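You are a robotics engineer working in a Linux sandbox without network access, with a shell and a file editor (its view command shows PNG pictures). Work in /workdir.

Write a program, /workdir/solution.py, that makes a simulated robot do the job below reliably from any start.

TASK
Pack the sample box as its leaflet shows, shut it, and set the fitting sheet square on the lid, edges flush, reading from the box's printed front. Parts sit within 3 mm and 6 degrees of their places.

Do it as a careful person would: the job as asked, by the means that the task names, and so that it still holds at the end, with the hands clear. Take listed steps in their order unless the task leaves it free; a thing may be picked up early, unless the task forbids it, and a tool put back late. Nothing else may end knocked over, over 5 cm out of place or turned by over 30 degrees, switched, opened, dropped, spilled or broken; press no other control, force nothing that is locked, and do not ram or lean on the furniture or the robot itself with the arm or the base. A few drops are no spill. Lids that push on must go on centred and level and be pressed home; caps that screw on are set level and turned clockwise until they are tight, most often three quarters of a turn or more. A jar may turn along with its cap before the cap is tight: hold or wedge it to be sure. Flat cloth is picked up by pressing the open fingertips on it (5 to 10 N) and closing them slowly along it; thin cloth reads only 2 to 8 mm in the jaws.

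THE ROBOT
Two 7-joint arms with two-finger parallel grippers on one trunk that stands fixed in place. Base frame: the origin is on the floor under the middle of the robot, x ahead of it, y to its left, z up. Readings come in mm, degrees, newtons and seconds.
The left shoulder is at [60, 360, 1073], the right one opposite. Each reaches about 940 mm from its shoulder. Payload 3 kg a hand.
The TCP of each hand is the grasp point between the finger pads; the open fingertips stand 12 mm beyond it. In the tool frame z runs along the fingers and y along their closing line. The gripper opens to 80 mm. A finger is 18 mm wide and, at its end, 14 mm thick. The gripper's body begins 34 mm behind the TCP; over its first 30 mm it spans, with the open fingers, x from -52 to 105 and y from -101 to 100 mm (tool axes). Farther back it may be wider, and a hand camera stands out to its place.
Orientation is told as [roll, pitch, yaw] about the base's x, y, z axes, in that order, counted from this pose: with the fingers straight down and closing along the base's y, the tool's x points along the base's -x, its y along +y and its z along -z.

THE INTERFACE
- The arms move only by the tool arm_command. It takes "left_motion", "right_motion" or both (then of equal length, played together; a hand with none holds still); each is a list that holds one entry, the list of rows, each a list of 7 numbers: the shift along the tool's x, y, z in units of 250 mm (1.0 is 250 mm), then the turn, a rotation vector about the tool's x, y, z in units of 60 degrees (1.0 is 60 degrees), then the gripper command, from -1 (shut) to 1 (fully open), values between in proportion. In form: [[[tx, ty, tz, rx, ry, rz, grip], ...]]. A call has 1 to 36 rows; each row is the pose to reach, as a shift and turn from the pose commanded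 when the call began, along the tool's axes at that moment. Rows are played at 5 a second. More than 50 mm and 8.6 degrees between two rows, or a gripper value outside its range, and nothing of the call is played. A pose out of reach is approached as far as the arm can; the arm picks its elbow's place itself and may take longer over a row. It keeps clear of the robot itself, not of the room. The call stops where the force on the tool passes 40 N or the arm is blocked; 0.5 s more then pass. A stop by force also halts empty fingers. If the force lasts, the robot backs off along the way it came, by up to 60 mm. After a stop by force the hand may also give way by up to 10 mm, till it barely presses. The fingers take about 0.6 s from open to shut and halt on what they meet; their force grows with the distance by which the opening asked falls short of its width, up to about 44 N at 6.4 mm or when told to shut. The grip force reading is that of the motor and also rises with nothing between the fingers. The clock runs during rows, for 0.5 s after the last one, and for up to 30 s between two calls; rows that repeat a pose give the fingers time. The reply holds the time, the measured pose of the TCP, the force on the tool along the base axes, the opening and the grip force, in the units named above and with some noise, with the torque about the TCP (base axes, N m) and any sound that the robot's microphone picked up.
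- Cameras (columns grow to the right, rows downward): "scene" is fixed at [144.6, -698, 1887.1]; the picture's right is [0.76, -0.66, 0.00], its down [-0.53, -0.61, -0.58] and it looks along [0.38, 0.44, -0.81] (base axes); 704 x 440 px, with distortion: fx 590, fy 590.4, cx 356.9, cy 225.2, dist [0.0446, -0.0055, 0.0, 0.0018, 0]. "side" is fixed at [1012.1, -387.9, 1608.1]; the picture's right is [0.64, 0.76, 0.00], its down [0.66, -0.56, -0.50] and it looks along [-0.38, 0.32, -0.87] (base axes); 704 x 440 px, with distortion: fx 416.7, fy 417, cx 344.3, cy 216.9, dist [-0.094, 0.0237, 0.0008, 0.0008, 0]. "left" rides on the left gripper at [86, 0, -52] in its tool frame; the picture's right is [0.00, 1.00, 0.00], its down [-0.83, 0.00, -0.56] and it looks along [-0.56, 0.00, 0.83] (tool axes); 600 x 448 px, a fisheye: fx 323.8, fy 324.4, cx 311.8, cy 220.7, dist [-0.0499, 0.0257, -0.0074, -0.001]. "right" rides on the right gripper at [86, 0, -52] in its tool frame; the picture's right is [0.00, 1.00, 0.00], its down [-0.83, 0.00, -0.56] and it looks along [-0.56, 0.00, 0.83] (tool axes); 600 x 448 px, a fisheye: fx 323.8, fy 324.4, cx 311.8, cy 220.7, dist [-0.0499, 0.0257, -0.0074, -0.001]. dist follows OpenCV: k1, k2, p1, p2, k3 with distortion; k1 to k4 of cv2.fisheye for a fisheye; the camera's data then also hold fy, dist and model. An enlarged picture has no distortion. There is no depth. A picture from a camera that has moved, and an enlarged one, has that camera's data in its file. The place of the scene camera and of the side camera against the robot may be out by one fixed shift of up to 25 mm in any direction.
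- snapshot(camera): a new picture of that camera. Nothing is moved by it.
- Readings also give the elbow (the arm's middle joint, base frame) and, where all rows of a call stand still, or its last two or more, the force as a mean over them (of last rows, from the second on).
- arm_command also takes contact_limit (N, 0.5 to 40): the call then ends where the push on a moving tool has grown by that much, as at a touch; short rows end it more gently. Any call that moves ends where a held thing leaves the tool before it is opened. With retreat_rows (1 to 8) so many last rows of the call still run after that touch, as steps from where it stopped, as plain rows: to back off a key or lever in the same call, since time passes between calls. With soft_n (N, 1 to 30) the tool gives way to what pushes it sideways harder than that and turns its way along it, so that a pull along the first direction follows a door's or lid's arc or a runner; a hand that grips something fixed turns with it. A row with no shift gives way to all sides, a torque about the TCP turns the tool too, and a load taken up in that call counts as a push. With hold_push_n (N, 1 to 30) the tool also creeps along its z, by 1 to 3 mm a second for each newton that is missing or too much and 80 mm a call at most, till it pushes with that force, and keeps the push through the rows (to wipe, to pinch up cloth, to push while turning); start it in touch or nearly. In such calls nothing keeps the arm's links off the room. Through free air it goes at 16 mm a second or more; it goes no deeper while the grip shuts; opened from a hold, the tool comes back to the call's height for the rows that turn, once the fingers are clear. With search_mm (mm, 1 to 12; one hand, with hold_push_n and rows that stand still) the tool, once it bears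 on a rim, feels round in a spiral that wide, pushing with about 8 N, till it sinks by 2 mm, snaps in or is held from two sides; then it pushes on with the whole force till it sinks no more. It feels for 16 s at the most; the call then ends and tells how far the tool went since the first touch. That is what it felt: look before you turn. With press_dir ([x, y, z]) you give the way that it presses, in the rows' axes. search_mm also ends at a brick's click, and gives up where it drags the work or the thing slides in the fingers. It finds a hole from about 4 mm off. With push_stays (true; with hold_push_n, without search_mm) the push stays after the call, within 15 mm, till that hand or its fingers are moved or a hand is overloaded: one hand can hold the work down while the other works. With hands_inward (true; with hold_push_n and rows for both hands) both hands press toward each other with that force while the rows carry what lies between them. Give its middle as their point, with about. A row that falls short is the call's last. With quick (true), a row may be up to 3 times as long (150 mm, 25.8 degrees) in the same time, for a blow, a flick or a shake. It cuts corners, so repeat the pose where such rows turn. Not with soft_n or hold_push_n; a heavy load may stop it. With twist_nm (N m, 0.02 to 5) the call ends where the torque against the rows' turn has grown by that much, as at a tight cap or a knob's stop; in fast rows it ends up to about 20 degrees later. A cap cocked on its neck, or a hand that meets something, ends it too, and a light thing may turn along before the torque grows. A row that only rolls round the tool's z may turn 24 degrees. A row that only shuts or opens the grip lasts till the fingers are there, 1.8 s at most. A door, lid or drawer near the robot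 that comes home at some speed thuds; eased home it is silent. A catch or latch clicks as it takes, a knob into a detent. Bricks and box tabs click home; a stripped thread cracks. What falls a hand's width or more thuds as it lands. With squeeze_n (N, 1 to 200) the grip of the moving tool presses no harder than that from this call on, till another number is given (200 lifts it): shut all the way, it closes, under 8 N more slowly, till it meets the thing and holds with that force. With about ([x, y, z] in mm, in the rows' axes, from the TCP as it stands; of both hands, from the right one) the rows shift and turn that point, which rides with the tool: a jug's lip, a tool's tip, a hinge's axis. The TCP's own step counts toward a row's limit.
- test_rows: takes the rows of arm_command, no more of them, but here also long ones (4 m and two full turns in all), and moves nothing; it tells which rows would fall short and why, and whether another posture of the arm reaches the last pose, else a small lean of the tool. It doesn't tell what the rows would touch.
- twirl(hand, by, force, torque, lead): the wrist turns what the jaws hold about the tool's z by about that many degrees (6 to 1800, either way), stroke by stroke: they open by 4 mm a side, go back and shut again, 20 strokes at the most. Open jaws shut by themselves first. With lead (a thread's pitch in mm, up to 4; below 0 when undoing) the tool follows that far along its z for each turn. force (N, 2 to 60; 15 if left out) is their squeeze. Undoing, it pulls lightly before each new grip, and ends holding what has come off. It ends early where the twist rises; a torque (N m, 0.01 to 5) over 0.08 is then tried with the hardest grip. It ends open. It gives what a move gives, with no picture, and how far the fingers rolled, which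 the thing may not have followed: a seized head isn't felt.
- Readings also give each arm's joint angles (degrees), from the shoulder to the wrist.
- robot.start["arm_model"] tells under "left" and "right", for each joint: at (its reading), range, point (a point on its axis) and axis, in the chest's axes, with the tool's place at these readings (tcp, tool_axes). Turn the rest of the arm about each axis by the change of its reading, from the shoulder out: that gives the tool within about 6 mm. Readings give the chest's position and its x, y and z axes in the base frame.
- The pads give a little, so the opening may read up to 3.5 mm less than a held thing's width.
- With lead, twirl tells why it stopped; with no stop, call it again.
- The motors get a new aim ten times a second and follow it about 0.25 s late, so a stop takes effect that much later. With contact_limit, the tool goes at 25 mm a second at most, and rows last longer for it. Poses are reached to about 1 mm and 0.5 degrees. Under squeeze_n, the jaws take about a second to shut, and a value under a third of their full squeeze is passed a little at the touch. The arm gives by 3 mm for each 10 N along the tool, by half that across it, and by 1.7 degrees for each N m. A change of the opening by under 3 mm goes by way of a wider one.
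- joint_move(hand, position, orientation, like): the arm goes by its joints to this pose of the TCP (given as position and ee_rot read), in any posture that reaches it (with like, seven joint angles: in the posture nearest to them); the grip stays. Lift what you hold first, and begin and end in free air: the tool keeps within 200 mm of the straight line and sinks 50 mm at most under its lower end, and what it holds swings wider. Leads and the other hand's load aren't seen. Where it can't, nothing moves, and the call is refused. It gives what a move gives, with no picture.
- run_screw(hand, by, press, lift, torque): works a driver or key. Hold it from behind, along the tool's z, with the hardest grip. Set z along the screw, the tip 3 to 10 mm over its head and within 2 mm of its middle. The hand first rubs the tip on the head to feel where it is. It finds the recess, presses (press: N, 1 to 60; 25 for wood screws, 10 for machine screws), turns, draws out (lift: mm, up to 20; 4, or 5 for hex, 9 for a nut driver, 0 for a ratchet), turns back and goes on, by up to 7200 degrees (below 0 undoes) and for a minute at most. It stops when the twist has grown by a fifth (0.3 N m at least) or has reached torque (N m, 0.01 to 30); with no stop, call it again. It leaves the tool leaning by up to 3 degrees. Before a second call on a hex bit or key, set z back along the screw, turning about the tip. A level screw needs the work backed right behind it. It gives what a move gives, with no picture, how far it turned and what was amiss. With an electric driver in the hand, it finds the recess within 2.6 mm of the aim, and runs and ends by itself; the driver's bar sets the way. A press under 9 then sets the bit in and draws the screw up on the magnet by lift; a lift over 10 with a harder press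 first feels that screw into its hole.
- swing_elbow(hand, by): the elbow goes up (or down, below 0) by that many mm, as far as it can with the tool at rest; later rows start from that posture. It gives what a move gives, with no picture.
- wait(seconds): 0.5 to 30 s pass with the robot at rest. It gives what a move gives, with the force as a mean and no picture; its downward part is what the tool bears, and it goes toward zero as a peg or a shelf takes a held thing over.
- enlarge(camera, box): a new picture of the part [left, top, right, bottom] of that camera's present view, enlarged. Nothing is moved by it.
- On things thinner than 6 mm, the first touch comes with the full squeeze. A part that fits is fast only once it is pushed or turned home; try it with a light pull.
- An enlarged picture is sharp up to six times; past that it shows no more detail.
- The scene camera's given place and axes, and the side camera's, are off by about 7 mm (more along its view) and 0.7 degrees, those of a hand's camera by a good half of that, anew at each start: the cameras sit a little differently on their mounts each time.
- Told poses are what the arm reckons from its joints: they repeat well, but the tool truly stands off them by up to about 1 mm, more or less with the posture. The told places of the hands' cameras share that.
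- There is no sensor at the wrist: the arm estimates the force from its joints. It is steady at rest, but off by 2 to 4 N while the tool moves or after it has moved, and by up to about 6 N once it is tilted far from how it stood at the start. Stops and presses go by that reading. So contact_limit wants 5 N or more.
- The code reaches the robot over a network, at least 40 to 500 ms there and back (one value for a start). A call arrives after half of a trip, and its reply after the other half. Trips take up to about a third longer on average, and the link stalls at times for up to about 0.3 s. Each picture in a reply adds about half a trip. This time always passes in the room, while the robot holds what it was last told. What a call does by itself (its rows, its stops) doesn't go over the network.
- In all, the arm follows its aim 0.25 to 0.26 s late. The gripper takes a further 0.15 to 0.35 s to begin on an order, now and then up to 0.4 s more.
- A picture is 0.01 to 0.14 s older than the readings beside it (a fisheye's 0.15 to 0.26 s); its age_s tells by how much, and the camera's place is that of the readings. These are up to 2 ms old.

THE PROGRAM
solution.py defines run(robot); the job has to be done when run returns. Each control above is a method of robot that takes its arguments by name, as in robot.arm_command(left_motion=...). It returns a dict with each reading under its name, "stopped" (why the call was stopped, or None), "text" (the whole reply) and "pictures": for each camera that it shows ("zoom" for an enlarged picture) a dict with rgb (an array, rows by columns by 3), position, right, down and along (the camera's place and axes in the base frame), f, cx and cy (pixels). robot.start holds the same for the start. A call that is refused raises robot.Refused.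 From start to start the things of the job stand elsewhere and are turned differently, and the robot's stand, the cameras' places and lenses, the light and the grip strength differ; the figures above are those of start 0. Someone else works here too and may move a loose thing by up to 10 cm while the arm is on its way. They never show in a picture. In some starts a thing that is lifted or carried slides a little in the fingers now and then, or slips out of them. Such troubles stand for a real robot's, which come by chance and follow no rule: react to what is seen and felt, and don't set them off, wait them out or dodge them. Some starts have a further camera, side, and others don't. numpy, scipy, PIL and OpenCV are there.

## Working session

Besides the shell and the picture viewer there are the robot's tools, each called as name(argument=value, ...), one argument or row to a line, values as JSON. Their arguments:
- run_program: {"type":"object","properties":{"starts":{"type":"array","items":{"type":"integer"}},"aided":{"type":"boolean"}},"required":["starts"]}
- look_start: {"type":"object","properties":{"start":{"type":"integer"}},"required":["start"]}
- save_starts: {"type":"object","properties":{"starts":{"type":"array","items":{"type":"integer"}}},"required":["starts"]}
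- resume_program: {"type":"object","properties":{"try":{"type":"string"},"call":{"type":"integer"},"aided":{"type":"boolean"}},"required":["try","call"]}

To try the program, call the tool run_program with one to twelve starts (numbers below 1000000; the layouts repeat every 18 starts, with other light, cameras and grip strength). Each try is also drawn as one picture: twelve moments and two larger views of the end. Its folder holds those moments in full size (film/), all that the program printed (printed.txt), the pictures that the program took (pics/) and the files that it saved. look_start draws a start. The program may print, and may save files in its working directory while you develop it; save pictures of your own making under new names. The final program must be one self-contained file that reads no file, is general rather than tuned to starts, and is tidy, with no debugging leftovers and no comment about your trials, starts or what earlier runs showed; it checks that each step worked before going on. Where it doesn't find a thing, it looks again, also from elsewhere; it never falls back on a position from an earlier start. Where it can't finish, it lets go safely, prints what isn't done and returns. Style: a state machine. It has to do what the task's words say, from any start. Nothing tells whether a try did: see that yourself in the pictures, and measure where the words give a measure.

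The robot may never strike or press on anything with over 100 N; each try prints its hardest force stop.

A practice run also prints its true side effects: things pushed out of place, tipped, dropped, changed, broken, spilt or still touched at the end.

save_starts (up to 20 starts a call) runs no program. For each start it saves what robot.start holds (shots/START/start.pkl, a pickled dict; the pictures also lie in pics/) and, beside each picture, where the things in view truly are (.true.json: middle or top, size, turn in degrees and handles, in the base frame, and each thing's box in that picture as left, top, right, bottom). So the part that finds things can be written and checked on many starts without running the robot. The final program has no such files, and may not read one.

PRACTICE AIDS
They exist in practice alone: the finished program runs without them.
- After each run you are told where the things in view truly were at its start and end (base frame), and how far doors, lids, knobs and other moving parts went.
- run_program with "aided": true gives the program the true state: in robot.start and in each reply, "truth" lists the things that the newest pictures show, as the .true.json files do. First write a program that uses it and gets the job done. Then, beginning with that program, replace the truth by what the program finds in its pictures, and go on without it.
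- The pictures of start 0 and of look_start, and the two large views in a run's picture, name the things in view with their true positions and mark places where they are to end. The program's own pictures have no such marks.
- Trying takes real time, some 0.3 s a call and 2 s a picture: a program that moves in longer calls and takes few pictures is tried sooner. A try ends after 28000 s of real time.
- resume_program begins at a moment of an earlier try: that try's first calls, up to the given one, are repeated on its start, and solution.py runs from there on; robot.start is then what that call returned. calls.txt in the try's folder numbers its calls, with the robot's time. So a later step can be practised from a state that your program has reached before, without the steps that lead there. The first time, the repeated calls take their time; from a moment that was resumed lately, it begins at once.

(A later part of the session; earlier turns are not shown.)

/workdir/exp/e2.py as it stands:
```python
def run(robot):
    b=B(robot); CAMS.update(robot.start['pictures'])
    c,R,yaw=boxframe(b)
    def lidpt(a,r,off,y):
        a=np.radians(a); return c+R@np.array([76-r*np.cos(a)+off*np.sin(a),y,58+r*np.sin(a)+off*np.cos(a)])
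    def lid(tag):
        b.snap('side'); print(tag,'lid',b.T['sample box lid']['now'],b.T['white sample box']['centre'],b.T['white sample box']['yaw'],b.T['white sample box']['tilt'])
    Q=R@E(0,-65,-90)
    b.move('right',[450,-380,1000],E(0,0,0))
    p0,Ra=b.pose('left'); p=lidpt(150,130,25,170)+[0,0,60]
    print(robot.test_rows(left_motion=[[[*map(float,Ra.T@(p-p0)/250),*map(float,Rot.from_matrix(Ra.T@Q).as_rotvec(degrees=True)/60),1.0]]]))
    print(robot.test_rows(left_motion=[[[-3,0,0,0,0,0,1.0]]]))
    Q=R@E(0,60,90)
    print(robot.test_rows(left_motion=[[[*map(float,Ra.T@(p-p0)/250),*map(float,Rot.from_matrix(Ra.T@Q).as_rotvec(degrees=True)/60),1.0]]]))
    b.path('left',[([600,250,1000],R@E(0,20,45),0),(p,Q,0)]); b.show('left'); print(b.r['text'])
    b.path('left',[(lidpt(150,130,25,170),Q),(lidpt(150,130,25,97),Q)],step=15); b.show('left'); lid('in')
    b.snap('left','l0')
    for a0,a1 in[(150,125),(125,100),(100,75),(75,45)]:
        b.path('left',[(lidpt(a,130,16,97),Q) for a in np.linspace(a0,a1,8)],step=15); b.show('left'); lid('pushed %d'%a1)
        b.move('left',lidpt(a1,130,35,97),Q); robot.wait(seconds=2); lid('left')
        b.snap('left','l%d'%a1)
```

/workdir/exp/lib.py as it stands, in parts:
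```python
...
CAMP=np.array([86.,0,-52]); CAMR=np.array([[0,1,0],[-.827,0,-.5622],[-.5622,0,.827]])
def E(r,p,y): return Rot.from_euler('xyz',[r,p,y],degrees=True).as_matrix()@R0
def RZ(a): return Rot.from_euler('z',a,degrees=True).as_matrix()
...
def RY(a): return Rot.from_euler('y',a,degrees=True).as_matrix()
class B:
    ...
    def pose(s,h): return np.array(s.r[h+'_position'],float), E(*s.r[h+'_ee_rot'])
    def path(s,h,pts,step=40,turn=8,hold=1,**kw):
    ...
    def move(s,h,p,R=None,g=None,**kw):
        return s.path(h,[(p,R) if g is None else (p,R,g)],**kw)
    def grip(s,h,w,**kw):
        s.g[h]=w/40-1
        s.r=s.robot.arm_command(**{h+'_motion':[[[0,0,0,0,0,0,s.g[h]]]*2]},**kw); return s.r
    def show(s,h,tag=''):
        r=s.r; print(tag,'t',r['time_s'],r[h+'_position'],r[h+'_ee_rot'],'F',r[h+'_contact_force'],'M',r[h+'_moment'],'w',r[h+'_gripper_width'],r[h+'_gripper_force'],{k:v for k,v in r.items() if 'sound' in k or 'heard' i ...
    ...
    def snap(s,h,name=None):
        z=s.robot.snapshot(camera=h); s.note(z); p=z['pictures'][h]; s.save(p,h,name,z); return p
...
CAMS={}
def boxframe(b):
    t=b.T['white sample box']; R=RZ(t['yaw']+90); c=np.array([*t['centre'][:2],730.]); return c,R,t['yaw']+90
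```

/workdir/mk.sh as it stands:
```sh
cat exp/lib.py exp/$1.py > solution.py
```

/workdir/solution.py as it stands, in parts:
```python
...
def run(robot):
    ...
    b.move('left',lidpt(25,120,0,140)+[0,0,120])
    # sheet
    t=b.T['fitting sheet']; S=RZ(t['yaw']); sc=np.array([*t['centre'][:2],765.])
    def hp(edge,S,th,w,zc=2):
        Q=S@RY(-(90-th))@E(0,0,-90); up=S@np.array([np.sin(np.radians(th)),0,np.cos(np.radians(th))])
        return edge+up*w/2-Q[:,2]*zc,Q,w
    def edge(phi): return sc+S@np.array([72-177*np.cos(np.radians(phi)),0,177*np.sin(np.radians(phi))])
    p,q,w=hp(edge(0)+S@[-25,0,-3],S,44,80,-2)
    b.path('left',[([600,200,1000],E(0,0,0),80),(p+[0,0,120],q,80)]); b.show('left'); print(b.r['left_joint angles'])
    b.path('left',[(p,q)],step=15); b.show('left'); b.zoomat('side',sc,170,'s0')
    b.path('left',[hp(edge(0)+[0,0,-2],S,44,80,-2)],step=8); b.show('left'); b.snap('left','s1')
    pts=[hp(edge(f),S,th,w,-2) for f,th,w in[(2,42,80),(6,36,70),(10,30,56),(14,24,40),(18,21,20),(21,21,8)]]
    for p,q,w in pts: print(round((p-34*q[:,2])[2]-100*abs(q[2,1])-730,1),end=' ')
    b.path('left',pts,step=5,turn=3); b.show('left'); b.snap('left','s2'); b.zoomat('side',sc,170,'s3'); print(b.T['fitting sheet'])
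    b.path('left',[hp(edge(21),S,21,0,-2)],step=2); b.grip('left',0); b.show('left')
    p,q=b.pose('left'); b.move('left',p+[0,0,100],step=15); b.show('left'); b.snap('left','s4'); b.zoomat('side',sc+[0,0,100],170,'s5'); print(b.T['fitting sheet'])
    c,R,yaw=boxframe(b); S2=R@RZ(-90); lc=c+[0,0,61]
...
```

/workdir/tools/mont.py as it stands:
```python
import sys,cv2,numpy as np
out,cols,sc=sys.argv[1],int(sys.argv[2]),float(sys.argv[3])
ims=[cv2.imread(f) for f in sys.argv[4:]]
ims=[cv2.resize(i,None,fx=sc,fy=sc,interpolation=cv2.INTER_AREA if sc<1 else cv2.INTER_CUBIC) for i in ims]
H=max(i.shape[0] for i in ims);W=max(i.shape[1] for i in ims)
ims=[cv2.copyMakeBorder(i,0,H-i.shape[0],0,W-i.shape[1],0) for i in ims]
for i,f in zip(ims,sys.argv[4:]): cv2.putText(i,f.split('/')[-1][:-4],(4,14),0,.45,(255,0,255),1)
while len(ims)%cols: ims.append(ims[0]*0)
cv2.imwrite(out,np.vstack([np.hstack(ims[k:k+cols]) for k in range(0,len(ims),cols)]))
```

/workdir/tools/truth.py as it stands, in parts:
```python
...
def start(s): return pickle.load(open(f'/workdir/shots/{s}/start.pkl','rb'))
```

run_program(
  starts=[0],
  aided=true,
)

```text
start 0: the program crashed; ended at 106 s after 54 calls; force stops 0; side effects: none; picture: runs/005_start0/film.png
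truly, at the start (base frame, mm): white sample box middle [624.0, -48.0, 759.0], turned -92.0 degrees; sample rail middle [833.0, -325.0, 740.0], turned 9.0 degrees; large show block middle [724.0, -248.0, 743.0], turned -82.0 degrees; medium show block middle [773.0, -163.0, 741.0], turned -173.0 degrees; small show block middle [485.0, -372.0, 740.0], turned 119.0 degrees; yellow grease pot middle [659.0, -205.0, 744.0], turned -100.0 degrees; white cap pot middle [721.0, -343.0, 743.0], turned -163.0 degrees; orange seal pack middle [568.0, -279.0, 742.0], turned -103.0 degrees; fitting sheet middle [582.0, 154.0, 765.0], turned 1.0 degrees; blue camera head middle [572.0, -438.0, 779.0], turned -90.0 degrees; sheet rest middle [582.0, 154.0, 747.0], turned -83.0 degrees; green magnet head middle [634.0, -438.0, 781.0], turned -90.0 degrees; sample box lid middle [770.0, -53.0, 827.0], turned to 150.0 degrees (shut 0.0, open 150.0); tool block middle [665.0, -438.0, 763.0], turned -90.0 degrees; red probe head middle [696.0, -438.0, 775.0], turned -90.0 degrees; dock post middle [645.0, -528.0, 775.0], turned -94.0 degrees
truly, at the end (base frame, mm): white sample box middle [621.0, -54.0, 759.0], turned -95.0 degrees; sample rail middle [833.0, -325.0, 740.0], turned 9.0 degrees; large show block middle [724.0, -248.0, 743.0], turned -82.0 degrees; medium show block middle [773.0, -163.0, 741.0], turned -173.0 degrees; small show block middle [485.0, -372.0, 740.0], turned 119.0 degrees; yellow grease pot middle [659.0, -205.0, 744.0], turned -100.0 degrees; white cap pot middle [721.0, -343.0, 743.0], turned -163.0 degrees; orange seal pack middle [568.0, -279.0, 742.0], turned -103.0 degrees; fitting sheet middle [599.0, 156.0, 765.0], turned 0.0 degrees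; sheet rest middle [582.0, 154.0, 747.0], turned -83.0 degrees; blue camera head middle [572.0, -438.0, 779.0], turned -90.0 degrees; green magnet head middle [634.0, -438.0, 781.0], turned -90.0 degrees; red probe head middle [696.0, -438.0, 775.0], turned -90.0 degrees; tool block middle [665.0, -438.0, 763.0], turned -90.0 degrees; sample box lid middle [766.0, -66.0, 827.0], turned to 150.0 degrees (shut 0.0, open 150.0); dock post middle [645.0, -528.0, 775.0], turned -94.0 degrees
truly, parts that move: sample box lid turns from 0 (shut) to 150 (open) degrees: 150 at the start, 150 to 150 on the way, 150 at the end
0] -95.0 0 None
left lid 150.0 [621.0, -54.0, 759.0] -95.0 0 None
low lid 150.0 [621.0, -54.0, 759.0] -95.0 0 None
 t 74.5 [594.8, 60.8, 838.4] [84.4, 54.4, 171.1] F [0.0, 3.2, 2.6] M [0.16, -0.12, 0.13] w 30.4 0.0 {}
out lid 150.0 [621.0, -54.0, 759.0] -95.0 0 None
 t 85.8 [481.8, 152.3, 909.4] [45.9, 0.3, -89.2] F [-0.3, 1.1, 1.6] M [-0.08, 0.18, -0.12] w 80.0 0.0 {}
[7.7, 0.6, 18.1, 148.2, -120.0, 22.1, 50.8]
 t 88.7 [481.0, 152.2, 789.4] [46.1, 0.0, -88.8] F [-0.5, 0.3, 1.9] M [-0.12, 0.17, 0.16] w 80.0 0.1 {}
 t 90.9 [506.1, 153.0, 789.9] [46.1, 0.0, -88.8] F [-0.4, 0.8, 2.0] M [-0.22, 0.25, 0.01] w 80.0 0.1 {}
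18.0 19.7 19.4 17.8 17.1 20.3  t 94.7 [492.5, 152.1, 832.2] [68.8, -0.1, -89.2] F [0.0, -0.6, 2.6] M [0.02, 0.3, 0.07] w 8.6 0.0 {}
{'name': 'fitting sheet', 'centre': [599.0, 156.0, 765.0], 'size': [210.0, 148.0, 1.0], 'yaw': 0.0, 'tilt': 0, 'foot_top_z': [765.0, 766.0]}
 t 98.6 [490.7, 152.5, 827.7] [68.8, -0.1, -89.1] F [0.1, 0.2, 2.7] M [-0.02, 0.37, 0.05] w 0.0 34.1 {}
 t 100.9 [489.4, 152.6, 927.3] [68.7, -0.1, -89.1] F [0.7, 0.7, 1.6] M [-0.04, 0.16, 0.0] w 0.0 33.2 {}
{'name': 'fitting sheet', 'centre': [599.0, 156.0, 765.0], 'size': [210.0, 148.0, 1.0], 'yaw': 0.0, 'tilt': 0, 'foot_top_z': [765.0, 766.0]}
 t 103.4 [516.0, 131.1, 919.9] [69.9, -0.6, -106.7] F [-0.1, 1.3, 2.6] M [-0.07, 0.42, -0.03] w 0.0 33.9 {}
[9.4, 4.3, 19.6, 150.2, -163.3, 45.2, 81.5]
{'name': 'fitting sheet', 'centre': [599.0, 156.0, 765.0], 'size': [210.0, 148.0, 1.0], 'yaw': 0.0, 'tilt': 0, 'foot_top_z': [765.0, 766.0]}
 t 104.6 [516.0, 131.2, 919.9] [69.9, -0.6, -106.7] F [0.4, 0.9, 2.4] M [-0.08, 0.4, 0.0] w 0.0 34.3 {}
Traceback (most recent call last):
  File "solution.py", line 105, in run
    b.path('left',pts,step=5,turn=3); b.show('left'); b.zoomat('side',lc,170,'s8'); print(b.T['fitting sheet'])
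    ~~~~~~^^^^^^^^^^^^^^^^^^^^^^^^^^
  File "solution.py", line 30, in path
    s.r=s.robot.arm_command(**{h+'_motion':[M]},**kw); s.g[h]=ch[-1][2]
        ~~~~~~~~~~~~~~~~~~~^^^^^^^^^^^^^^^^^^^^^^^^^^
Refused: row 1 steps farther than a row can; nothing moved
```

```bash
cd /workdir/runs/005_start0; head -20 printed.txt | cut -c1-200; python3 ../../tools/mont.py /tmp/a.png 4 0.6 l0.png s?.png s10.png
```

```text
 t 6.3 [809.0, 95.6, 848.2] [-84.2, 54.7, 5.0] F [0.4, 2.1, 2.0] M [-0.03, 0.01, -0.06] w 49.9 0.1 {}
in lid 150.0 [621.0, -54.0, 759.0] -95.0 0 None
pushed 85 lid 150.0 [621.0, -54.0, 759.0] -95.0 0 None
left lid 150.0 [621.0, -54.0, 759.0] -95.0 0 None
pushed 75 lid 150.0 [621.0, -54.0, 759.0] -95.0 0 None
left lid 150.0 [621.0, -54.0, 759.0] -95.0 0 None
pushed 55 lid 150.0 [621.0, -54.0, 759.0] -95.0 0 None
left lid 150.0 [621.0, -54.0, 759.0] -95.0 0 None
pushed 47 lid 150.0 [621.0, -54.0, 759.0] -95.0 0 None
left lid 150.0 [621.0, -54.0, 759.0] -95.0 0 None
low lid 150.0 [621.0, -54.0, 759.0] -95.0 0 None
 t 74.5 [594.8, 60.8, 838.4] [84.4, 54.4, 171.1] F [0.0, 3.2, 2.6] M [0.16, -0.12, 0.13] w 30.4 0.0 {}
out lid 150.0 [621.0, -54.0, 759.0] -95.0 0 None
 t 85.8 [481.8, 152.3, 909.4] [45.9, 0.3, -89.2] F [-0.3, 1.1, 1.6] M [-0.08, 0.18, -0.12] w 80.0 0.0 {}
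[7.7, 0.6, 18.1, 148.2, -120.0, 22.1, 50.8]
 t 88.7 [481.0, 152.2, 789.4] [46.1, 0.0, -88.8] F [-0.5, 0.3, 1.9] M [-0.12, 0.17, 0.16] w 80.0 0.1 {}
 t 90.9 [506.1, 153.0, 789.9] [46.1, 0.0, -88.8] F [-0.4, 0.8, 2.0] M [-0.22, 0.25, 0.01] w 80.0 0.1 {}
18.0 19.7 19.4 17.8 17.1 20.3  t 94.7 [492.5, 152.1, 832.2] [68.8, -0.1, -89.2] F [0.0, -0.6, 2.6] M [0.02, 0.3, 0.07] w 8.6 0.0 {}
{'name': 'fitting sheet', 'centre': [599.0, 156.0, 765.0], 'size': [210.0, 148.0, 1.0], 'yaw': 0.0, 'tilt': 0, 'foot_top_z': [765.0, 766.0]}
 t 98.6 [490.7, 152.5, 827.7] [68.8, -0.1, -89.1] F [0.1, 0.2, 2.7] M [-0.02, 0.37, 0.05] w 0.0 34.1 {}[ WARN:0@0.051] global loadsave.cpp:275 findDecoder imread_('s10.png'): can't open/read file: check file path/integrity
Traceback (most recent call last):
  File "/workdir/runs/005_start0/../../tools/mont.py", line 4, in <module>
    ims=[cv2.resize(i,None,fx=sc,fy=sc,interpolation=cv2.INTER_AREA if sc<1 else cv2.INTER_CUBIC) for i in ims]
         ~~~~~~~~~~^^^^^^^^^^^^^^^^^^^^^^^^^^^^^^^^^^^^^^^^^^^^^^^^^^^^^^^^^^^^^^^^^^^^^^^^^^^^^^
cv2.error: OpenCV(4.12.0) /io/opencv/modules/imgproc/src/resize.cpp:4208: error: (-215:Assertion failed) !ssize.empty() in function 'resize'
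```

View /tmp/a.png

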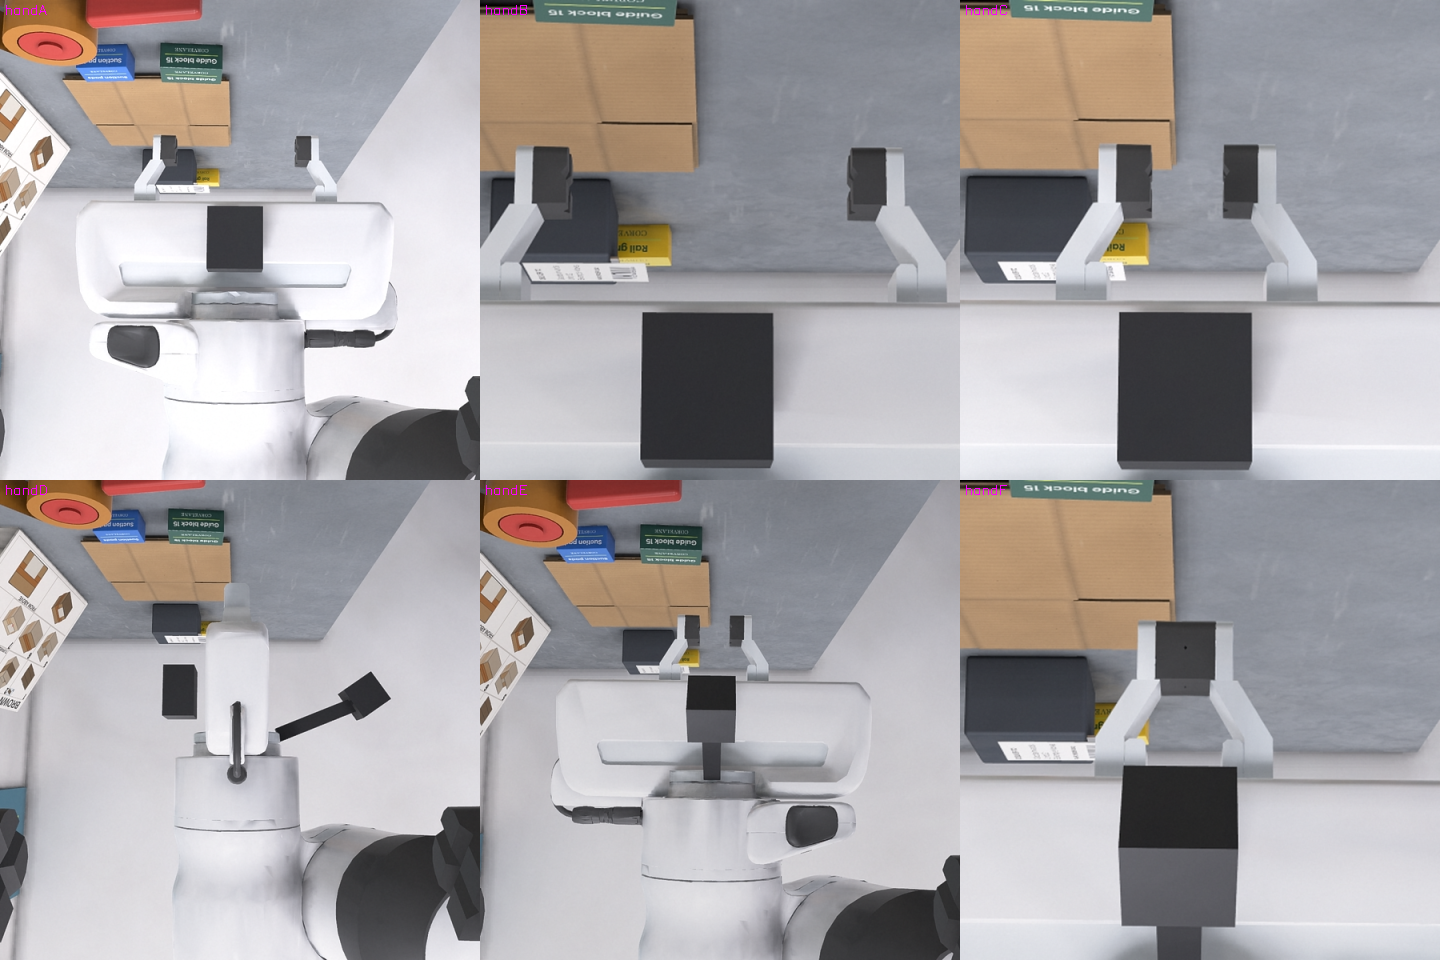

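```bash
cd /workdir/runs/005_start0; python3 ../../tools/mont.py /tmp/a.png 3 0.6 l0.png s[0-3].png s5.png && echo ok
```

```text
ok
```

View /tmp/a.png

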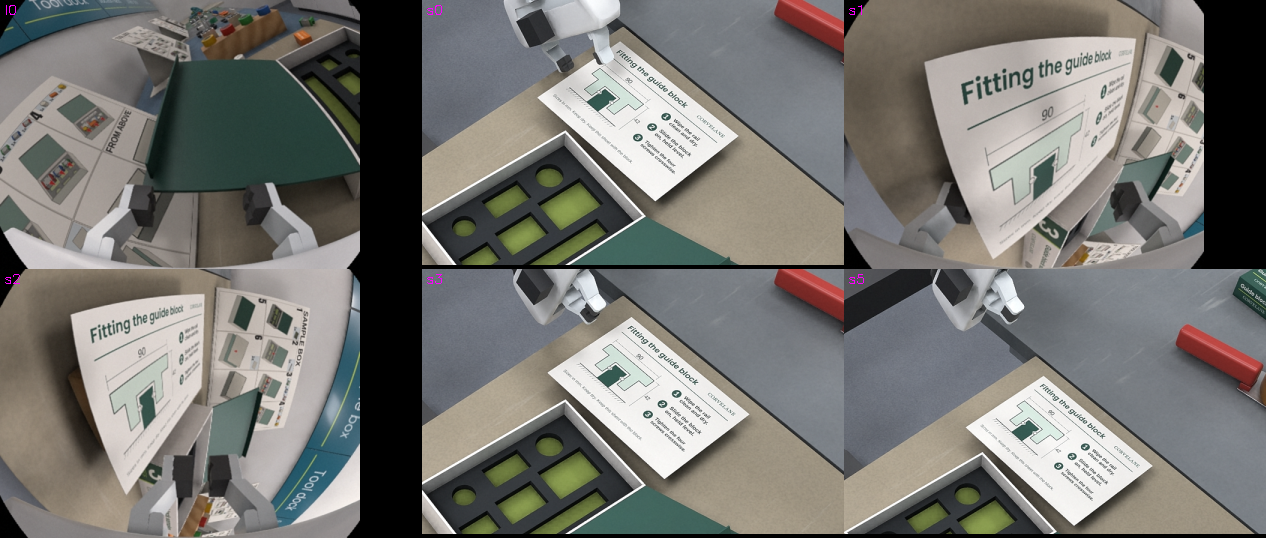

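```bash
cd /workdir; cat > exp/e3.py <<'E'
def run(robot):
    b=B(robot); CAMS.update(robot.start['pictures'])
    c,R,yaw=boxframe(b)
    def lidpt(a,r,off,y):
        a=np.radians(a); return c+R@np.array([76-r*np.cos(a)+off*np.sin(a),y,58+r*np.sin(a)+off*np.cos(a)])
    def lid(tag):
        b.snap('side'); print(tag,'lid',b.T['sample box lid']['now'],b.T['white sample box']['centre'],b.T['white sample box']['yaw'],b.r.get('heard'))
    def sheet(tag,name=None):
        b.snap('left',name); t=b.T['fitting sheet']; print(tag,t['centre'],t['yaw'],t['tilt'],b.r['left_contact_force'],b.r['left_gripper_width'])
    def Q(a): return R@RY(np.clip(a-90,-35,35))@E(0,86,90)
    b.move('right',[450,-380,1000],E(0,0,0))
    b.path('left',[([600,250,1000],R@E(0,20,45),50),(lidpt(150,120,0,150)+[0,0,60],Q(150),50),(lidpt(150,120,0,150),Q(150),50)])
    b.path('left',[(lidpt(150,120,0,107),Q(150))],step=15); b.snap('left','l0'); lid('in')
    b.grip('left',30)
    a0=150
    for a1 in[85,75,55,47]:
        b.path('left',[(lidpt(a,120,0,107),Q(a),30 if a>125 or a<55 else 10) for a in np.linspace(a0,a1,2+int(abs(a0-a1)/5))],step=15); lid('pushed %d'%a1)
        b.grip('left',80); robot.wait(seconds=5); lid('left'); a0=a1
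        b.grip('left',30)
    b.path('left',[(lidpt(a,120,0,107),Q(a),30) for a in np.linspace(a0,25,6)],step=10); lid('low')
    b.move('left',lidpt(25,120,0,140),step=10); lid('out')
    b.move('left',lidpt(25,120,0,140)+[0,0,120])
    # sheet
    t=b.T['fitting sheet']; S=RZ(t['yaw']); sc=np.array([*t['centre'][:2],765.])
    def hp(edge,S,th,w,zc=2):
        Q=S@RY(-(90-th))@E(0,0,-90); up=S@np.array([np.sin(np.radians(th)),0,np.cos(np.radians(th))])
        return edge+up*w/2-Q[:,2]*zc,Q,w
    def edge(phi,d=8): return sc+S@np.array([72-(177-d)*np.cos(np.radians(phi)),0,(177-d)*np.sin(np.radians(phi))])
    p,q,w=hp(edge(0)+S@[-35,0,-3],S,42,80,-8)
    b.path('left',[([600,200,1000],E(0,0,0),80),(p+[0,0,120],q,80)]); print(b.r['left_joint angles'])
    b.r=robot.swing_elbow(hand='left',by=-200); print(b.r['left_joint angles'])
    b.path('left',[(p,q)],step=15); b.show('left')
    b.path('left',[hp(edge(0)+[0,0,-2.5],S,42,80,-8)],step=8); sheet('under','s1')
    for i,(f,th,w) in enumerate([(2,40,80),(6,33,70),(10,26,56),(14,20,40),(18,19,20),(20,20,8)]):
        b.path('left',[hp(edge(f),S,th,w,-8)],step=5,turn=3); sheet('lift %d'%f,'t%d'%i)
    b.path('left',[hp(edge(20),S,20,0,-8)],step=2); b.grip('left',0); sheet('shut'); print(b.r['left_joint angles'])
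    p,q=b.pose('left'); b.move('left',p+[0,0,100],step=15); sheet('up','t6')
E
sh mk.sh e3
```

```text
(no output)
```

run_program(
  starts=[0],
  aided=true,
)

```text
start 0: the program ran to its end; ended at 98 s after 57 calls; force stops 0; side effects: sb sheet is still touched; picture: runs/006_start0/film.png
truly, at the start (base frame, mm): white sample box middle [624.0, -48.0, 759.0], turned -92.0 degrees; sample rail middle [833.0, -325.0, 740.0], turned 9.0 degrees; large show block middle [724.0, -248.0, 743.0], turned -82.0 degrees; medium show block middle [773.0, -163.0, 741.0], turned -173.0 degrees; small show block middle [485.0, -372.0, 740.0], turned 119.0 degrees; yellow grease pot middle [659.0, -205.0, 744.0], turned -100.0 degrees; white cap pot middle [721.0, -343.0, 743.0], turned -163.0 degrees; orange seal pack middle [568.0, -279.0, 742.0], turned -103.0 degrees; fitting sheet middle [582.0, 154.0, 765.0], turned 1.0 degrees; blue camera head middle [572.0, -438.0, 779.0], turned -90.0 degrees; sheet rest middle [582.0, 154.0, 747.0], turned -83.0 degrees; green magnet head middle [634.0, -438.0, 781.0], turned -90.0 degrees; sample box lid middle [770.0, -53.0, 827.0], turned to 150.0 degrees (shut 0.0, open 150.0); tool block middle [665.0, -438.0, 763.0], turned -90.0 degrees; red probe head middle [696.0, -438.0, 775.0], turned -90.0 degrees; dock post middle [645.0, -528.0, 775.0], turned -94.0 degrees
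truly, at the end (base frame, mm): white sample box middle [624.0, -47.0, 759.0], turned -92.0 degrees; sample rail middle [833.0, -325.0, 740.0], turned 9.0 degrees; large show block middle [724.0, -248.0, 743.0], turned -82.0 degrees; medium show block middle [773.0, -163.0, 741.0], turned -173.0 degrees; small show block middle [485.0, -372.0, 740.0], turned 119.0 degrees; yellow grease pot middle [659.0, -205.0, 744.0], turned -100.0 degrees; white cap pot middle [721.0, -343.0, 743.0], turned -163.0 degrees; orange seal pack middle [568.0, -279.0, 742.0], turned -103.0 degrees; fitting sheet middle [595.0, 156.0, 885.0], turned 1.0 degrees; sheet rest middle [582.0, 154.0, 747.0], turned -83.0 degrees; blue camera head middle [572.0, -438.0, 779.0], turned -90.0 degrees; sample box lid middle [620.0, -47.0, 789.0], turned to -0.0 degrees (shut 0.0, open 150.0); green magnet head middle [634.0, -438.0, 781.0], turned -90.0 degrees; red probe head middle [696.0, -438.0, 775.0], turned -90.0 degrees; tool block middle [665.0, -438.0, 763.0], turned -90.0 degrees; dock post middle [645.0, -528.0, 775.0], turned -94.0 degrees
truly, parts that move: sample box lid turns from 0 (shut) to 150 (open) degrees: 150 at the start, -0 to 150 on the way, -0 at the end
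in lid 150.0 [624.0, -48.0, 759.0] -92.0 None
pushed 85 lid 86.3 [624.0, -48.0, 759.0] -92.0 None
left lid 101.5 [624.0, -48.0, 759.0] -92.0 None
pushed 75 lid 76.1 [624.0, -48.0, 759.0] -92.0 None
left lid 76.0 [624.0, -48.0, 759.0] -92.0 None
pushed 55 lid 54.7 [624.0, -48.0, 759.0] -92.0 None
left lid 37.8 [624.0, -48.0, 759.0] -92.0 None
pushed 47 lid 41.5 [624.0, -48.0, 759.0] -92.0 None
left lid 31.2 [624.0, -48.0, 759.0] -92.0 None
low lid 21.1 [624.0, -47.0, 759.0] -92.0 None
out lid -0.0 [624.0, -47.0, 759.0] -92.0 click
[13.6, 1.2, 13.1, 148.4, -124.1, 24.4, 55.8]
[-65.5, 57.6, 88.9, 155.5, -128.9, 68.6, 21.3]
 t 78.6 [482.1, 151.9, 786.3] [48.0, -0.1, -88.9] F [-0.4, 0.9, 0.9] M [-0.14, 0.12, 0.1] w 80.0 0.0 {}
under [582.0, 154.0, 765.0] 1.0 0 [-1.0, -0.3, 0.3] 80.0
lift 2 [583.0, 155.0, 767.0] 1.0 1 [-0.3, 1.0, 1.0] 80.0
lift 6 [584.0, 155.0, 772.0] 1.0 6 [0.3, 1.5, 1.5] 70.1
lift 10 [587.0, 155.0, 777.0] 1.0 10 [-0.7, 0.7, 1.3] 56.0
lift 14 [591.0, 155.0, 781.0] 1.0 14 [0.4, 1.6, 1.2] 40.0
lift 18 [594.0, 155.0, 785.0] 1.0 18 [-0.6, -0.3, 0.7] 20.0
lift 20 [595.0, 155.0, 787.0] 1.0 20 [-0.3, -0.9, 1.1] 8.2
shut [596.0, 156.0, 787.0] 1.0 20 [-0.3, 1.1, 2.6] 0.0
[-34.8, 46.0, 58.6, 152.2, -155.9, 83.6, 53.7]
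up [595.0, 156.0, 885.0] 1.0 20 [0.4, 0.1, 1.8] 0.0
```

```bash
cd /workdir; tail -3 runs/006_start0/calls.txt; cat > exp/e4.py <<'E'
def run(robot):
    robot.start=robot.wait(seconds=.5); robot.start['pictures']={h:robot.snapshot(camera=h)['pictures'][h] for h in('left','side')}
    b=B(robot); CAMS.update(robot.start['pictures']); b.snap('side'); b.g['left']=-1
    def sheet(tag,name=None):
        b.snap('left',name); t=b.T['fitting sheet']; print(tag,t['centre'],t['yaw'],t['tilt'],b.T['white sample box']['centre'],b.r['left_contact_force'],b.r['left_gripper_width'],b.r['left_position'],b.r.get('heard'))
    def hp(edge,S,th,w,zc=2):
        Q=S@RY(-(90-th))@E(0,0,-90); up=S@np.array([np.sin(np.radians(th)),0,np.cos(np.radians(th))])
        return edge+up*w/2-Q[:,2]*zc,Q,w
    c,R,yaw=boxframe(b); S2=R@RZ(-90); lc=c+[0,0,61]
    p,q=b.pose('left'); t=b.T['fitting sheet']; L=q.T@(np.array(t['centre'])-p); print('in hand',L)
    D=L[2]+8+105
    def edge2(phi): return lc+S2@np.array([103-D*np.cos(np.radians(phi)),0,D*np.sin(np.radians(phi))])
    b.path('left',[hp(np.array([520,150,1010.]),RZ(0),60,0,-8)],step=30,turn=6); print(b.r['left_joint angles'])
    b.path('left',[hp(np.array([620,100,1010.]),S2,60,0,-8)],step=30,turn=6); print(b.r['left_joint angles'])
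    b.path('left',[hp(edge2(17)+[0,0,30],S2,17,0,-8)],step=20,turn=5); print(b.r['left_joint angles']); sheet('above','t0')
    b.path('left',[hp(edge2(17)+[0,0,1],S2,17,0,-8)],step=8); sheet('down','t1')
    for i,(f,th,w) in enumerate([(17,17,8),(13,20,40),(10,26,66),(8.5,36,80)]):
        b.path('left',[hp(edge2(f),S2,th,w,-8)],step=5,turn=3); sheet('lower %d'%f,'u%d'%i)
    for i in range(3):
        p,q=b.pose('left'); b.move('left',p+S2@[-12,0,0],step=3); sheet('out','v%d'%i)
    b.path('left',[(p+S2@[-25,0,90],q),(lc+[0,0,120],R@E(0,0,-90),60)]);  b.path('left',[(lc+[0,0,120],R@E(0,0,0),80),(lc+[0,0,20],R@E(0,0,0),80)])
    b.move('left',lc+[0,0,5],step=1,contact_limit=5); sheet('pressed')
    p,q=b.pose('left'); b.move('left',p+[6,0,0],RZ(3)@q,step=2,turn=1); sheet('drag 6,0,3')
    p,q=b.pose('left'); b.move('left',p+[0,6,0],q,step=2,turn=1); sheet('drag 0,6,0')
    p,q=b.pose('left'); b.move('left',p+[0,0,-1],q,step=2,turn=1); sheet('more')
    p,q=b.pose('left'); b.move('left',p+[-10,0,0],q,step=2,turn=1); sheet('drag -10,0,0')
    p,q=b.pose('left'); b.move('left',p+[0,0,100]); sheet('end','w')
E
sh mk.sh e4
```

```text
55 95.1 s snapshot
56 97.5 s arm_command
57 97.7 s snapshot
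```

resume_program(
  try="006_start0",
  call=56,
  aided=true,
)

```text
start 0: the program ran to its end; ended at 148 s after 38 calls; force stops 0; side effects: none; picture: runs/007_start0/film.png
truly, at the start (base frame, mm): white sample box middle [624.0, -48.0, 759.0], turned -92.0 degrees; sample rail middle [833.0, -325.0, 740.0], turned 9.0 degrees; large show block middle [724.0, -248.0, 743.0], turned -82.0 degrees; medium show block middle [773.0, -163.0, 741.0], turned -173.0 degrees; small show block middle [485.0, -372.0, 740.0], turned 119.0 degrees; yellow grease pot middle [659.0, -205.0, 744.0], turned -100.0 degrees; white cap pot middle [721.0, -343.0, 743.0], turned -163.0 degrees; orange seal pack middle [568.0, -279.0, 742.0], turned -103.0 degrees; fitting sheet middle [582.0, 154.0, 765.0], turned 1.0 degrees; blue camera head middle [572.0, -438.0, 779.0], turned -90.0 degrees; sheet rest middle [582.0, 154.0, 747.0], turned -83.0 degrees; green magnet head middle [634.0, -438.0, 781.0], turned -90.0 degrees; sample box lid middle [770.0, -53.0, 827.0], turned to 150.0 degrees (shut 0.0, open 150.0); tool block middle [665.0, -438.0, 763.0], turned -90.0 degrees; red probe head middle [696.0, -438.0, 775.0], turned -90.0 degrees; dock post middle [645.0, -528.0, 775.0], turned -94.0 degrees
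truly, at the end (base frame, mm): white sample box middle [624.0, -47.0, 759.0], turned -92.0 degrees; sample rail middle [833.0, -325.0, 740.0], turned 9.0 degrees; large show block middle [724.0, -248.0, 743.0], turned -82.0 degrees; medium show block middle [773.0, -163.0, 741.0], turned -173.0 degrees; small show block middle [485.0, -372.0, 740.0], turned 119.0 degrees; yellow grease pot middle [659.0, -205.0, 744.0], turned -100.0 degrees; white cap pot middle [721.0, -343.0, 743.0], turned -163.0 degrees; orange seal pack middle [568.0, -279.0, 742.0], turned -103.0 degrees; fitting sheet middle [619.0, -54.0, 791.0], turned -92.0 degrees; sample box lid middle [620.0, -47.0, 789.0], turned to -0.0 degrees (shut 0.0, open 150.0); blue camera head middle [572.0, -438.0, 779.0], turned -90.0 degrees; sheet rest middle [582.0, 154.0, 747.0], turned -83.0 degrees; green magnet head middle [634.0, -438.0, 781.0], turned -90.0 degrees; red probe head middle [696.0, -438.0, 775.0], turned -90.0 degrees; tool block middle [665.0, -438.0, 763.0], turned -90.0 degrees; dock post middle [645.0, -528.0, 775.0], turned -94.0 degrees
truly, parts that move: sample box lid turns from 0 (shut) to 150 (open) degrees: 150 at the start, -0 to 150 on the way, -0 at the end
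in hand [ 0.96103646 -0.51496987 98.79889278]
[-74.3, 42.6, 103.2, 142.6, -84.2, 51.4, -7.4]
[-53.0, 76.4, 92.1, 113.2, -58.9, 61.3, -126.5]
[-51.8, 96.9, 75.2, 114.3, -30.3, 27.5, -169.2]
above [625.0, -48.0, 851.0] -92.0 17 [624.0, -47.0, 759.0] [0.9, 3.1, 2.5] 0.0 [627.5, 45.6, 880.7] None
down [624.0, -49.0, 823.0] -93.0 17 [624.0, -47.0, 759.0] [0.2, 2.3, 1.6] 0.0 [626.5, 45.0, 851.5] None
lower 17 [626.0, -50.0, 822.0] -92.0 17 [624.0, -47.0, 759.0] [-0.5, 2.6, 1.6] 8.2 [627.3, 43.5, 854.0] None
lower 13 [626.0, -50.0, 815.0] -92.0 13 [624.0, -47.0, 759.0] [0.3, 2.6, 2.4] 40.2 [627.5, 42.6, 855.2] None
lower 10 [625.0, -51.0, 808.0] -92.0 9 [624.0, -47.0, 759.0] [-0.7, 3.2, 2.4] 66.1 [627.3, 36.4, 854.4] None
lower 8 [625.0, -53.0, 803.0] -92.0 7 [624.0, -47.0, 759.0] [0.0, 1.7, 1.1] 80.0 [626.1, 29.1, 848.8] None
out [625.0, -54.0, 791.0] -92.0 0 [624.0, -47.0, 759.0] [0.4, 1.4, 2.2] 80.0 [627.2, 41.3, 849.5] None
out [625.0, -54.0, 791.0] -92.0 0 [624.0, -47.0, 759.0] [0.2, 1.2, 3.0] 80.0 [627.2, 53.5, 849.3] None
out [625.0, -54.0, 791.0] -92.0 0 [624.0, -47.0, 759.0] [1.0, 2.5, 1.4] 80.0 [627.4, 65.8, 849.4] None
STOP stopped in row 10 (left hand): the force on the tool changed by as much as was asked; the commanded pose now lies on the row's line, as far along as the tool got
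pressed [625.0, -54.0, 791.0] -92.0 0 [624.0, -47.0, 759.0] [0.4, -0.3, 1.6] 80.0 [624.3, -47.7, 803.8] None
drag 6,0,3 [626.0, -54.0, 791.0] -92.0 0 [624.0, -47.0, 759.0] [0.3, -0.3, 1.8] 80.0 [629.8, -46.9, 803.7] None
drag 0,6,0 [626.0, -54.0, 791.0] -92.0 0 [624.0, -47.0, 759.0] [-0.4, -0.7, 1.3] 80.0 [631.0, -41.2, 804.0] None
more [626.0, -54.0, 791.0] -92.0 0 [624.0, -47.0, 759.0] [-0.8, -0.3, 3.3] 80.0 [631.0, -41.3, 803.8] None
drag -10,0,0 [620.0, -54.0, 791.0] -92.0 0 [624.0, -47.0, 759.0] [1.6, 0.9, 3.6] 80.0 [620.4, -41.2, 803.7] None
end [619.0, -54.0, 791.0] -92.0 0 [624.0, -47.0, 759.0] [0.7, -0.3, 0.9] 80.0 [620.3, -40.8, 902.8] None
```

```bash
cd /workdir; cat > exp/e5.py <<'E'
def run(robot):
    b=B(robot); CAMS.update(robot.start['pictures'])
    state={'left':(0,0),'right':(0,0)}
    def view(h,cam,yaw,tilt,name):
        y0,p0=state[h]; p1=34.2-tilt; Q=E(0,p1,yaw); p=np.array(cam,float)-Q@CAMP; s,_=b.pose(h)
        n=int(max(abs(yaw-y0)/7,abs(p1-p0)/7,np.linalg.norm(p-s)/45))+1
        b.path(h,[(s+(p-s)*k/n,E(0,p0+(p1-p0)*k/n,y0+(yaw-y0)*k/n)) for k in range(1,n+1)],step=49,turn=8.5)
        state[h]=(yaw,p1); e=np.linalg.norm(b.pose(h)[0]-p)
        if e>3: print(name,'short',e.round())
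        if name: b.snap(h,name)
    view('left',[330,400,1150],0,34.2,None)
    view('right',[400,-130,1180],0,27,'R0')
    c,R,yaw=boxframe(b)
    for i,(x,y,z,yw,tl) in enumerate([(-90,-30,320,0,12),(-90,-290,330,10,12),(50,-350,330,90,22),(190,-250,340,160,0),(110,-80,340,200,10),(0,30,330,-55,25)]):
        view('right',c+R@[x,y,z],yaw+yw,tl,'R%d'%(i+1))
    view('right',[330,-400,1150],0,34.2,None)
    for i,(x,y,z,yw,tl) in enumerate([(-100,230,330,0,15),(-90,10,320,10,12),(20,290,330,-90,25),(120,130,340,-175,8)]):
        view('left',c+R@[x,y,z],yaw+yw,tl,'L%d'%i)
    json.dump(b.T,open('T.json','w'))
E
sh mk.sh e5
```

```text
(no output)
```

run_program(
  starts=[1,11],
  aided=true,
)

```text
start 1: the program crashed; ended at 20 s after 15 calls; force stops 0; side effects: none; picture: runs/008_start1/film.png
truly, at the start (base frame, mm): white sample box middle [684.0, 89.0, 759.0], turned -100.0 degrees; sample rail middle [829.0, -166.0, 740.0], turned 175.0 degrees; large show block middle [767.0, -83.0, 743.0], turned 97.0 degrees; medium show block middle [537.0, -218.0, 741.0], turned -39.0 degrees; small show block middle [673.0, -137.0, 740.0], turned 61.0 degrees; yellow grease pot middle [536.0, -56.0, 744.0], turned 30.0 degrees; white cap pot middle [843.0, -217.0, 743.0], turned 149.0 degrees; orange seal pack middle [620.0, -106.0, 742.0], turned -91.0 degrees; fitting sheet middle [708.0, 332.0, 765.0], turned 11.0 degrees; blue camera head middle [622.0, -288.0, 779.0], turned -90.0 degrees; sheet rest middle [708.0, 332.0, 747.0], turned -73.0 degrees; green magnet head middle [684.0, -288.0, 781.0], turned -90.0 degrees; red probe head middle [746.0, -288.0, 775.0], turned -90.0 degrees; tool block middle [715.0, -288.0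, 763.0], turned -90.0 degrees; dock post middle [695.0, -378.0, 775.0], turned -94.0 degrees; sample box lid middle [828.0, 64.0, 827.0], turned to 150.0 degrees (shut 0.0, open 150.0)
truly, at the end (base frame, mm): white sample box middle [684.0, 89.0, 759.0], turned -100.0 degrees; sample rail middle [829.0, -166.0, 740.0], turned 175.0 degrees; large show block middle [767.0, -83.0, 743.0], turned 97.0 degrees; medium show block middle [537.0, -218.0, 741.0], turned -39.0 degrees; small show block middle [673.0, -137.0, 740.0], turned 61.0 degrees; yellow grease pot middle [536.0, -56.0, 744.0], turned 30.0 degrees; white cap pot middle [843.0, -217.0, 743.0], turned 149.0 degrees; orange seal pack middle [620.0, -106.0, 742.0], turned -91.0 degrees; fitting sheet middle [708.0, 332.0, 765.0], turned 11.0 degrees; sample box lid middle [828.0, 64.0, 827.0], turned to 150.0 degrees (shut 0.0, open 150.0); red probe head middle [746.0, -288.0, 775.0], turned -90.0 degrees; green magnet head middle [684.0, -288.0, 781.0], turned -90.0 degrees; sample box leaflet middle [1039.0, 37.0, 863.0], turned -85.0 degrees; yellow nozzle head middle [808.0, -288.0, 776.0], turned -90.0 degrees; blue camera head middle [622.0, -288.0, 779.0], turned -90.0 degrees; tool block middle [715.0, -288.0, 763.0], turned -90.0 degrees
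truly, parts that move: sample box lid turns from 0 (shut) to 150 (open) degrees: 150 at the start, 150 to 150 on the way, 150 at the end
Traceback (most recent call last):
  File "solution.py", line 79, in run
    view('right',c+R@[x,y,z],yaw+yw,tl,'R%d'%(i+1))
    ~~~~^^^^^^^^^^^^^^^^^^^^^^^^^^^^^^^^^^^^^^^^^^^
  File "solution.py", line 71, in view
    b.path(h,[(s+(p-s)*k/n,E(0,p0+(p1-p0)*k/n,y0+(yaw-y0)*k/n)) for k in range(1,n+1)],step=49,turn=8.5)
    ~~~~~~^^^^^^^^^^^^^^^^^^^^^^^^^^^^^^^^^^^^^^^^^^^^^^^^^^^^^^^^^^^^^^^^^^^^^^^^^^^^^^^^^^^^^^^^^^^^^^
  File "solution.py", line 30, in path
    s.r=s.robot.arm_command(**{h+'_motion':[M]},**kw); s.g[h]=ch[-1][2]
        ~~~~~~~~~~~~~~~~~~~^^^^^^^^^^^^^^^^^^^^^^^^^^
Refused: row 1 steps farther than a row can; nothing moved

start 11: the program ran to its end; ended at 46 s after 25 calls; force stops 0; side effects: none; picture: runs/008_start11/film.png
truly, at the start (base frame, mm): white sample box middle [680.0, -100.0, 759.0], turned -90.0 degrees; sample rail middle [887.0, -326.0, 740.0], turned 106.0 degrees; large show block middle [844.0, -188.0, 743.0], turned 173.0 degrees; medium show block middle [589.0, -347.0, 741.0], turned 142.0 degrees; small show block middle [637.0, -421.0, 740.0], turned -40.0 degrees; yellow grease pot middle [747.0, -336.0, 744.0], turned -125.0 degrees; white cap pot middle [602.0, -282.0, 743.0], turned -22.0 degrees; orange seal pack middle [697.0, -260.0, 742.0], turned -13.0 degrees; fitting sheet middle [750.0, 128.0, 765.0], turned -17.0 degrees; blue camera head middle [672.0, -488.0, 779.0], turned -90.0 degrees; sheet rest middle [750.0, 128.0, 747.0], turned -101.0 degrees; sample box lid middle [825.0, -100.0, 827.0], turned to 150.0 degrees (shut 0.0,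 open 150.0); green magnet head middle [734.0, -488.0, 781.0], turned -90.0 degrees
truly, at the end (base frame, mm): white sample box middle [680.0, -100.0, 759.0], turned -90.0 degrees; sample rail middle [887.0, -326.0, 740.0], turned 106.0 degrees; large show block middle [844.0, -188.0, 743.0], turned 173.0 degrees; medium show block middle [589.0, -347.0, 741.0], turned 142.0 degrees; small show block middle [637.0, -421.0, 740.0], turned -40.0 degrees; yellow grease pot middle [747.0, -336.0, 744.0], turned -125.0 degrees; white cap pot middle [602.0, -282.0, 743.0], turned -22.0 degrees; orange seal pack middle [697.0, -260.0, 742.0], turned -13.0 degrees; fitting sheet middle [750.0, 128.0, 765.0], turned -17.0 degrees; sample box lid middle [825.0, -100.0, 827.0], turned to 150.0 degrees (shut 0.0, open 150.0); sheet rest middle [750.0, 128.0, 747.0], turned -101.0 degrees; blue camera head middle [672.0, -488.0, 779.0], turned -90.0 degrees; sample box leaflet middle [1062.0, -198.0, 863.0], turned -81.0 degrees; green magnet head middle [734.0, -488.0, 781.0], turned -90.0 degrees
truly, parts that move: sample box lid turns from 0 (shut) to 150 (open) degrees: 150 at the start, 150 to 150 on the way, 150 at the end
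```

```bash
cd /workdir/runs/; ls; cd 008_start1;  python3 ../../tools/mont.py /tmp/a.png 4 0.6 R?.png L?.png; python3 -c "
import json; print(json.load(open('T.json'))['sample box leaflet'])"
```

```text
002_start0
003_start0
004_start0
005_start0
006_start0
007_start0
008_start1
008_start11[ WARN:0@0.036] global loadsave.cpp:275 findDecoder imread_('L?.png'): can't open/read file: check file path/integrity
Traceback (most recent call last):
  File "/workdir/runs/008_start1/../../tools/mont.py", line 4, in <module>
    ims=[cv2.resize(i,None,fx=sc,fy=sc,interpolation=cv2.INTER_AREA if sc<1 else cv2.INTER_CUBIC) for i in ims]
         ~~~~~~~~~~^^^^^^^^^^^^^^^^^^^^^^^^^^^^^^^^^^^^^^^^^^^^^^^^^^^^^^^^^^^^^^^^^^^^^^^^^^^^^^
cv2.error: OpenCV(4.12.0) /io/opencv/modules/imgproc/src/resize.cpp:4208: error: (-215:Assertion failed) !ssize.empty() in function 'resize'

Traceback (most recent call last):
  File "<string>", line 2, in <module>
    import json; print(json.load(open('T.json'))['sample box leaflet'])
                                 ~~~~^^^^^^^^^^
FileNotFoundError: [Errno 2] No such file or directory: 'T.json'
```

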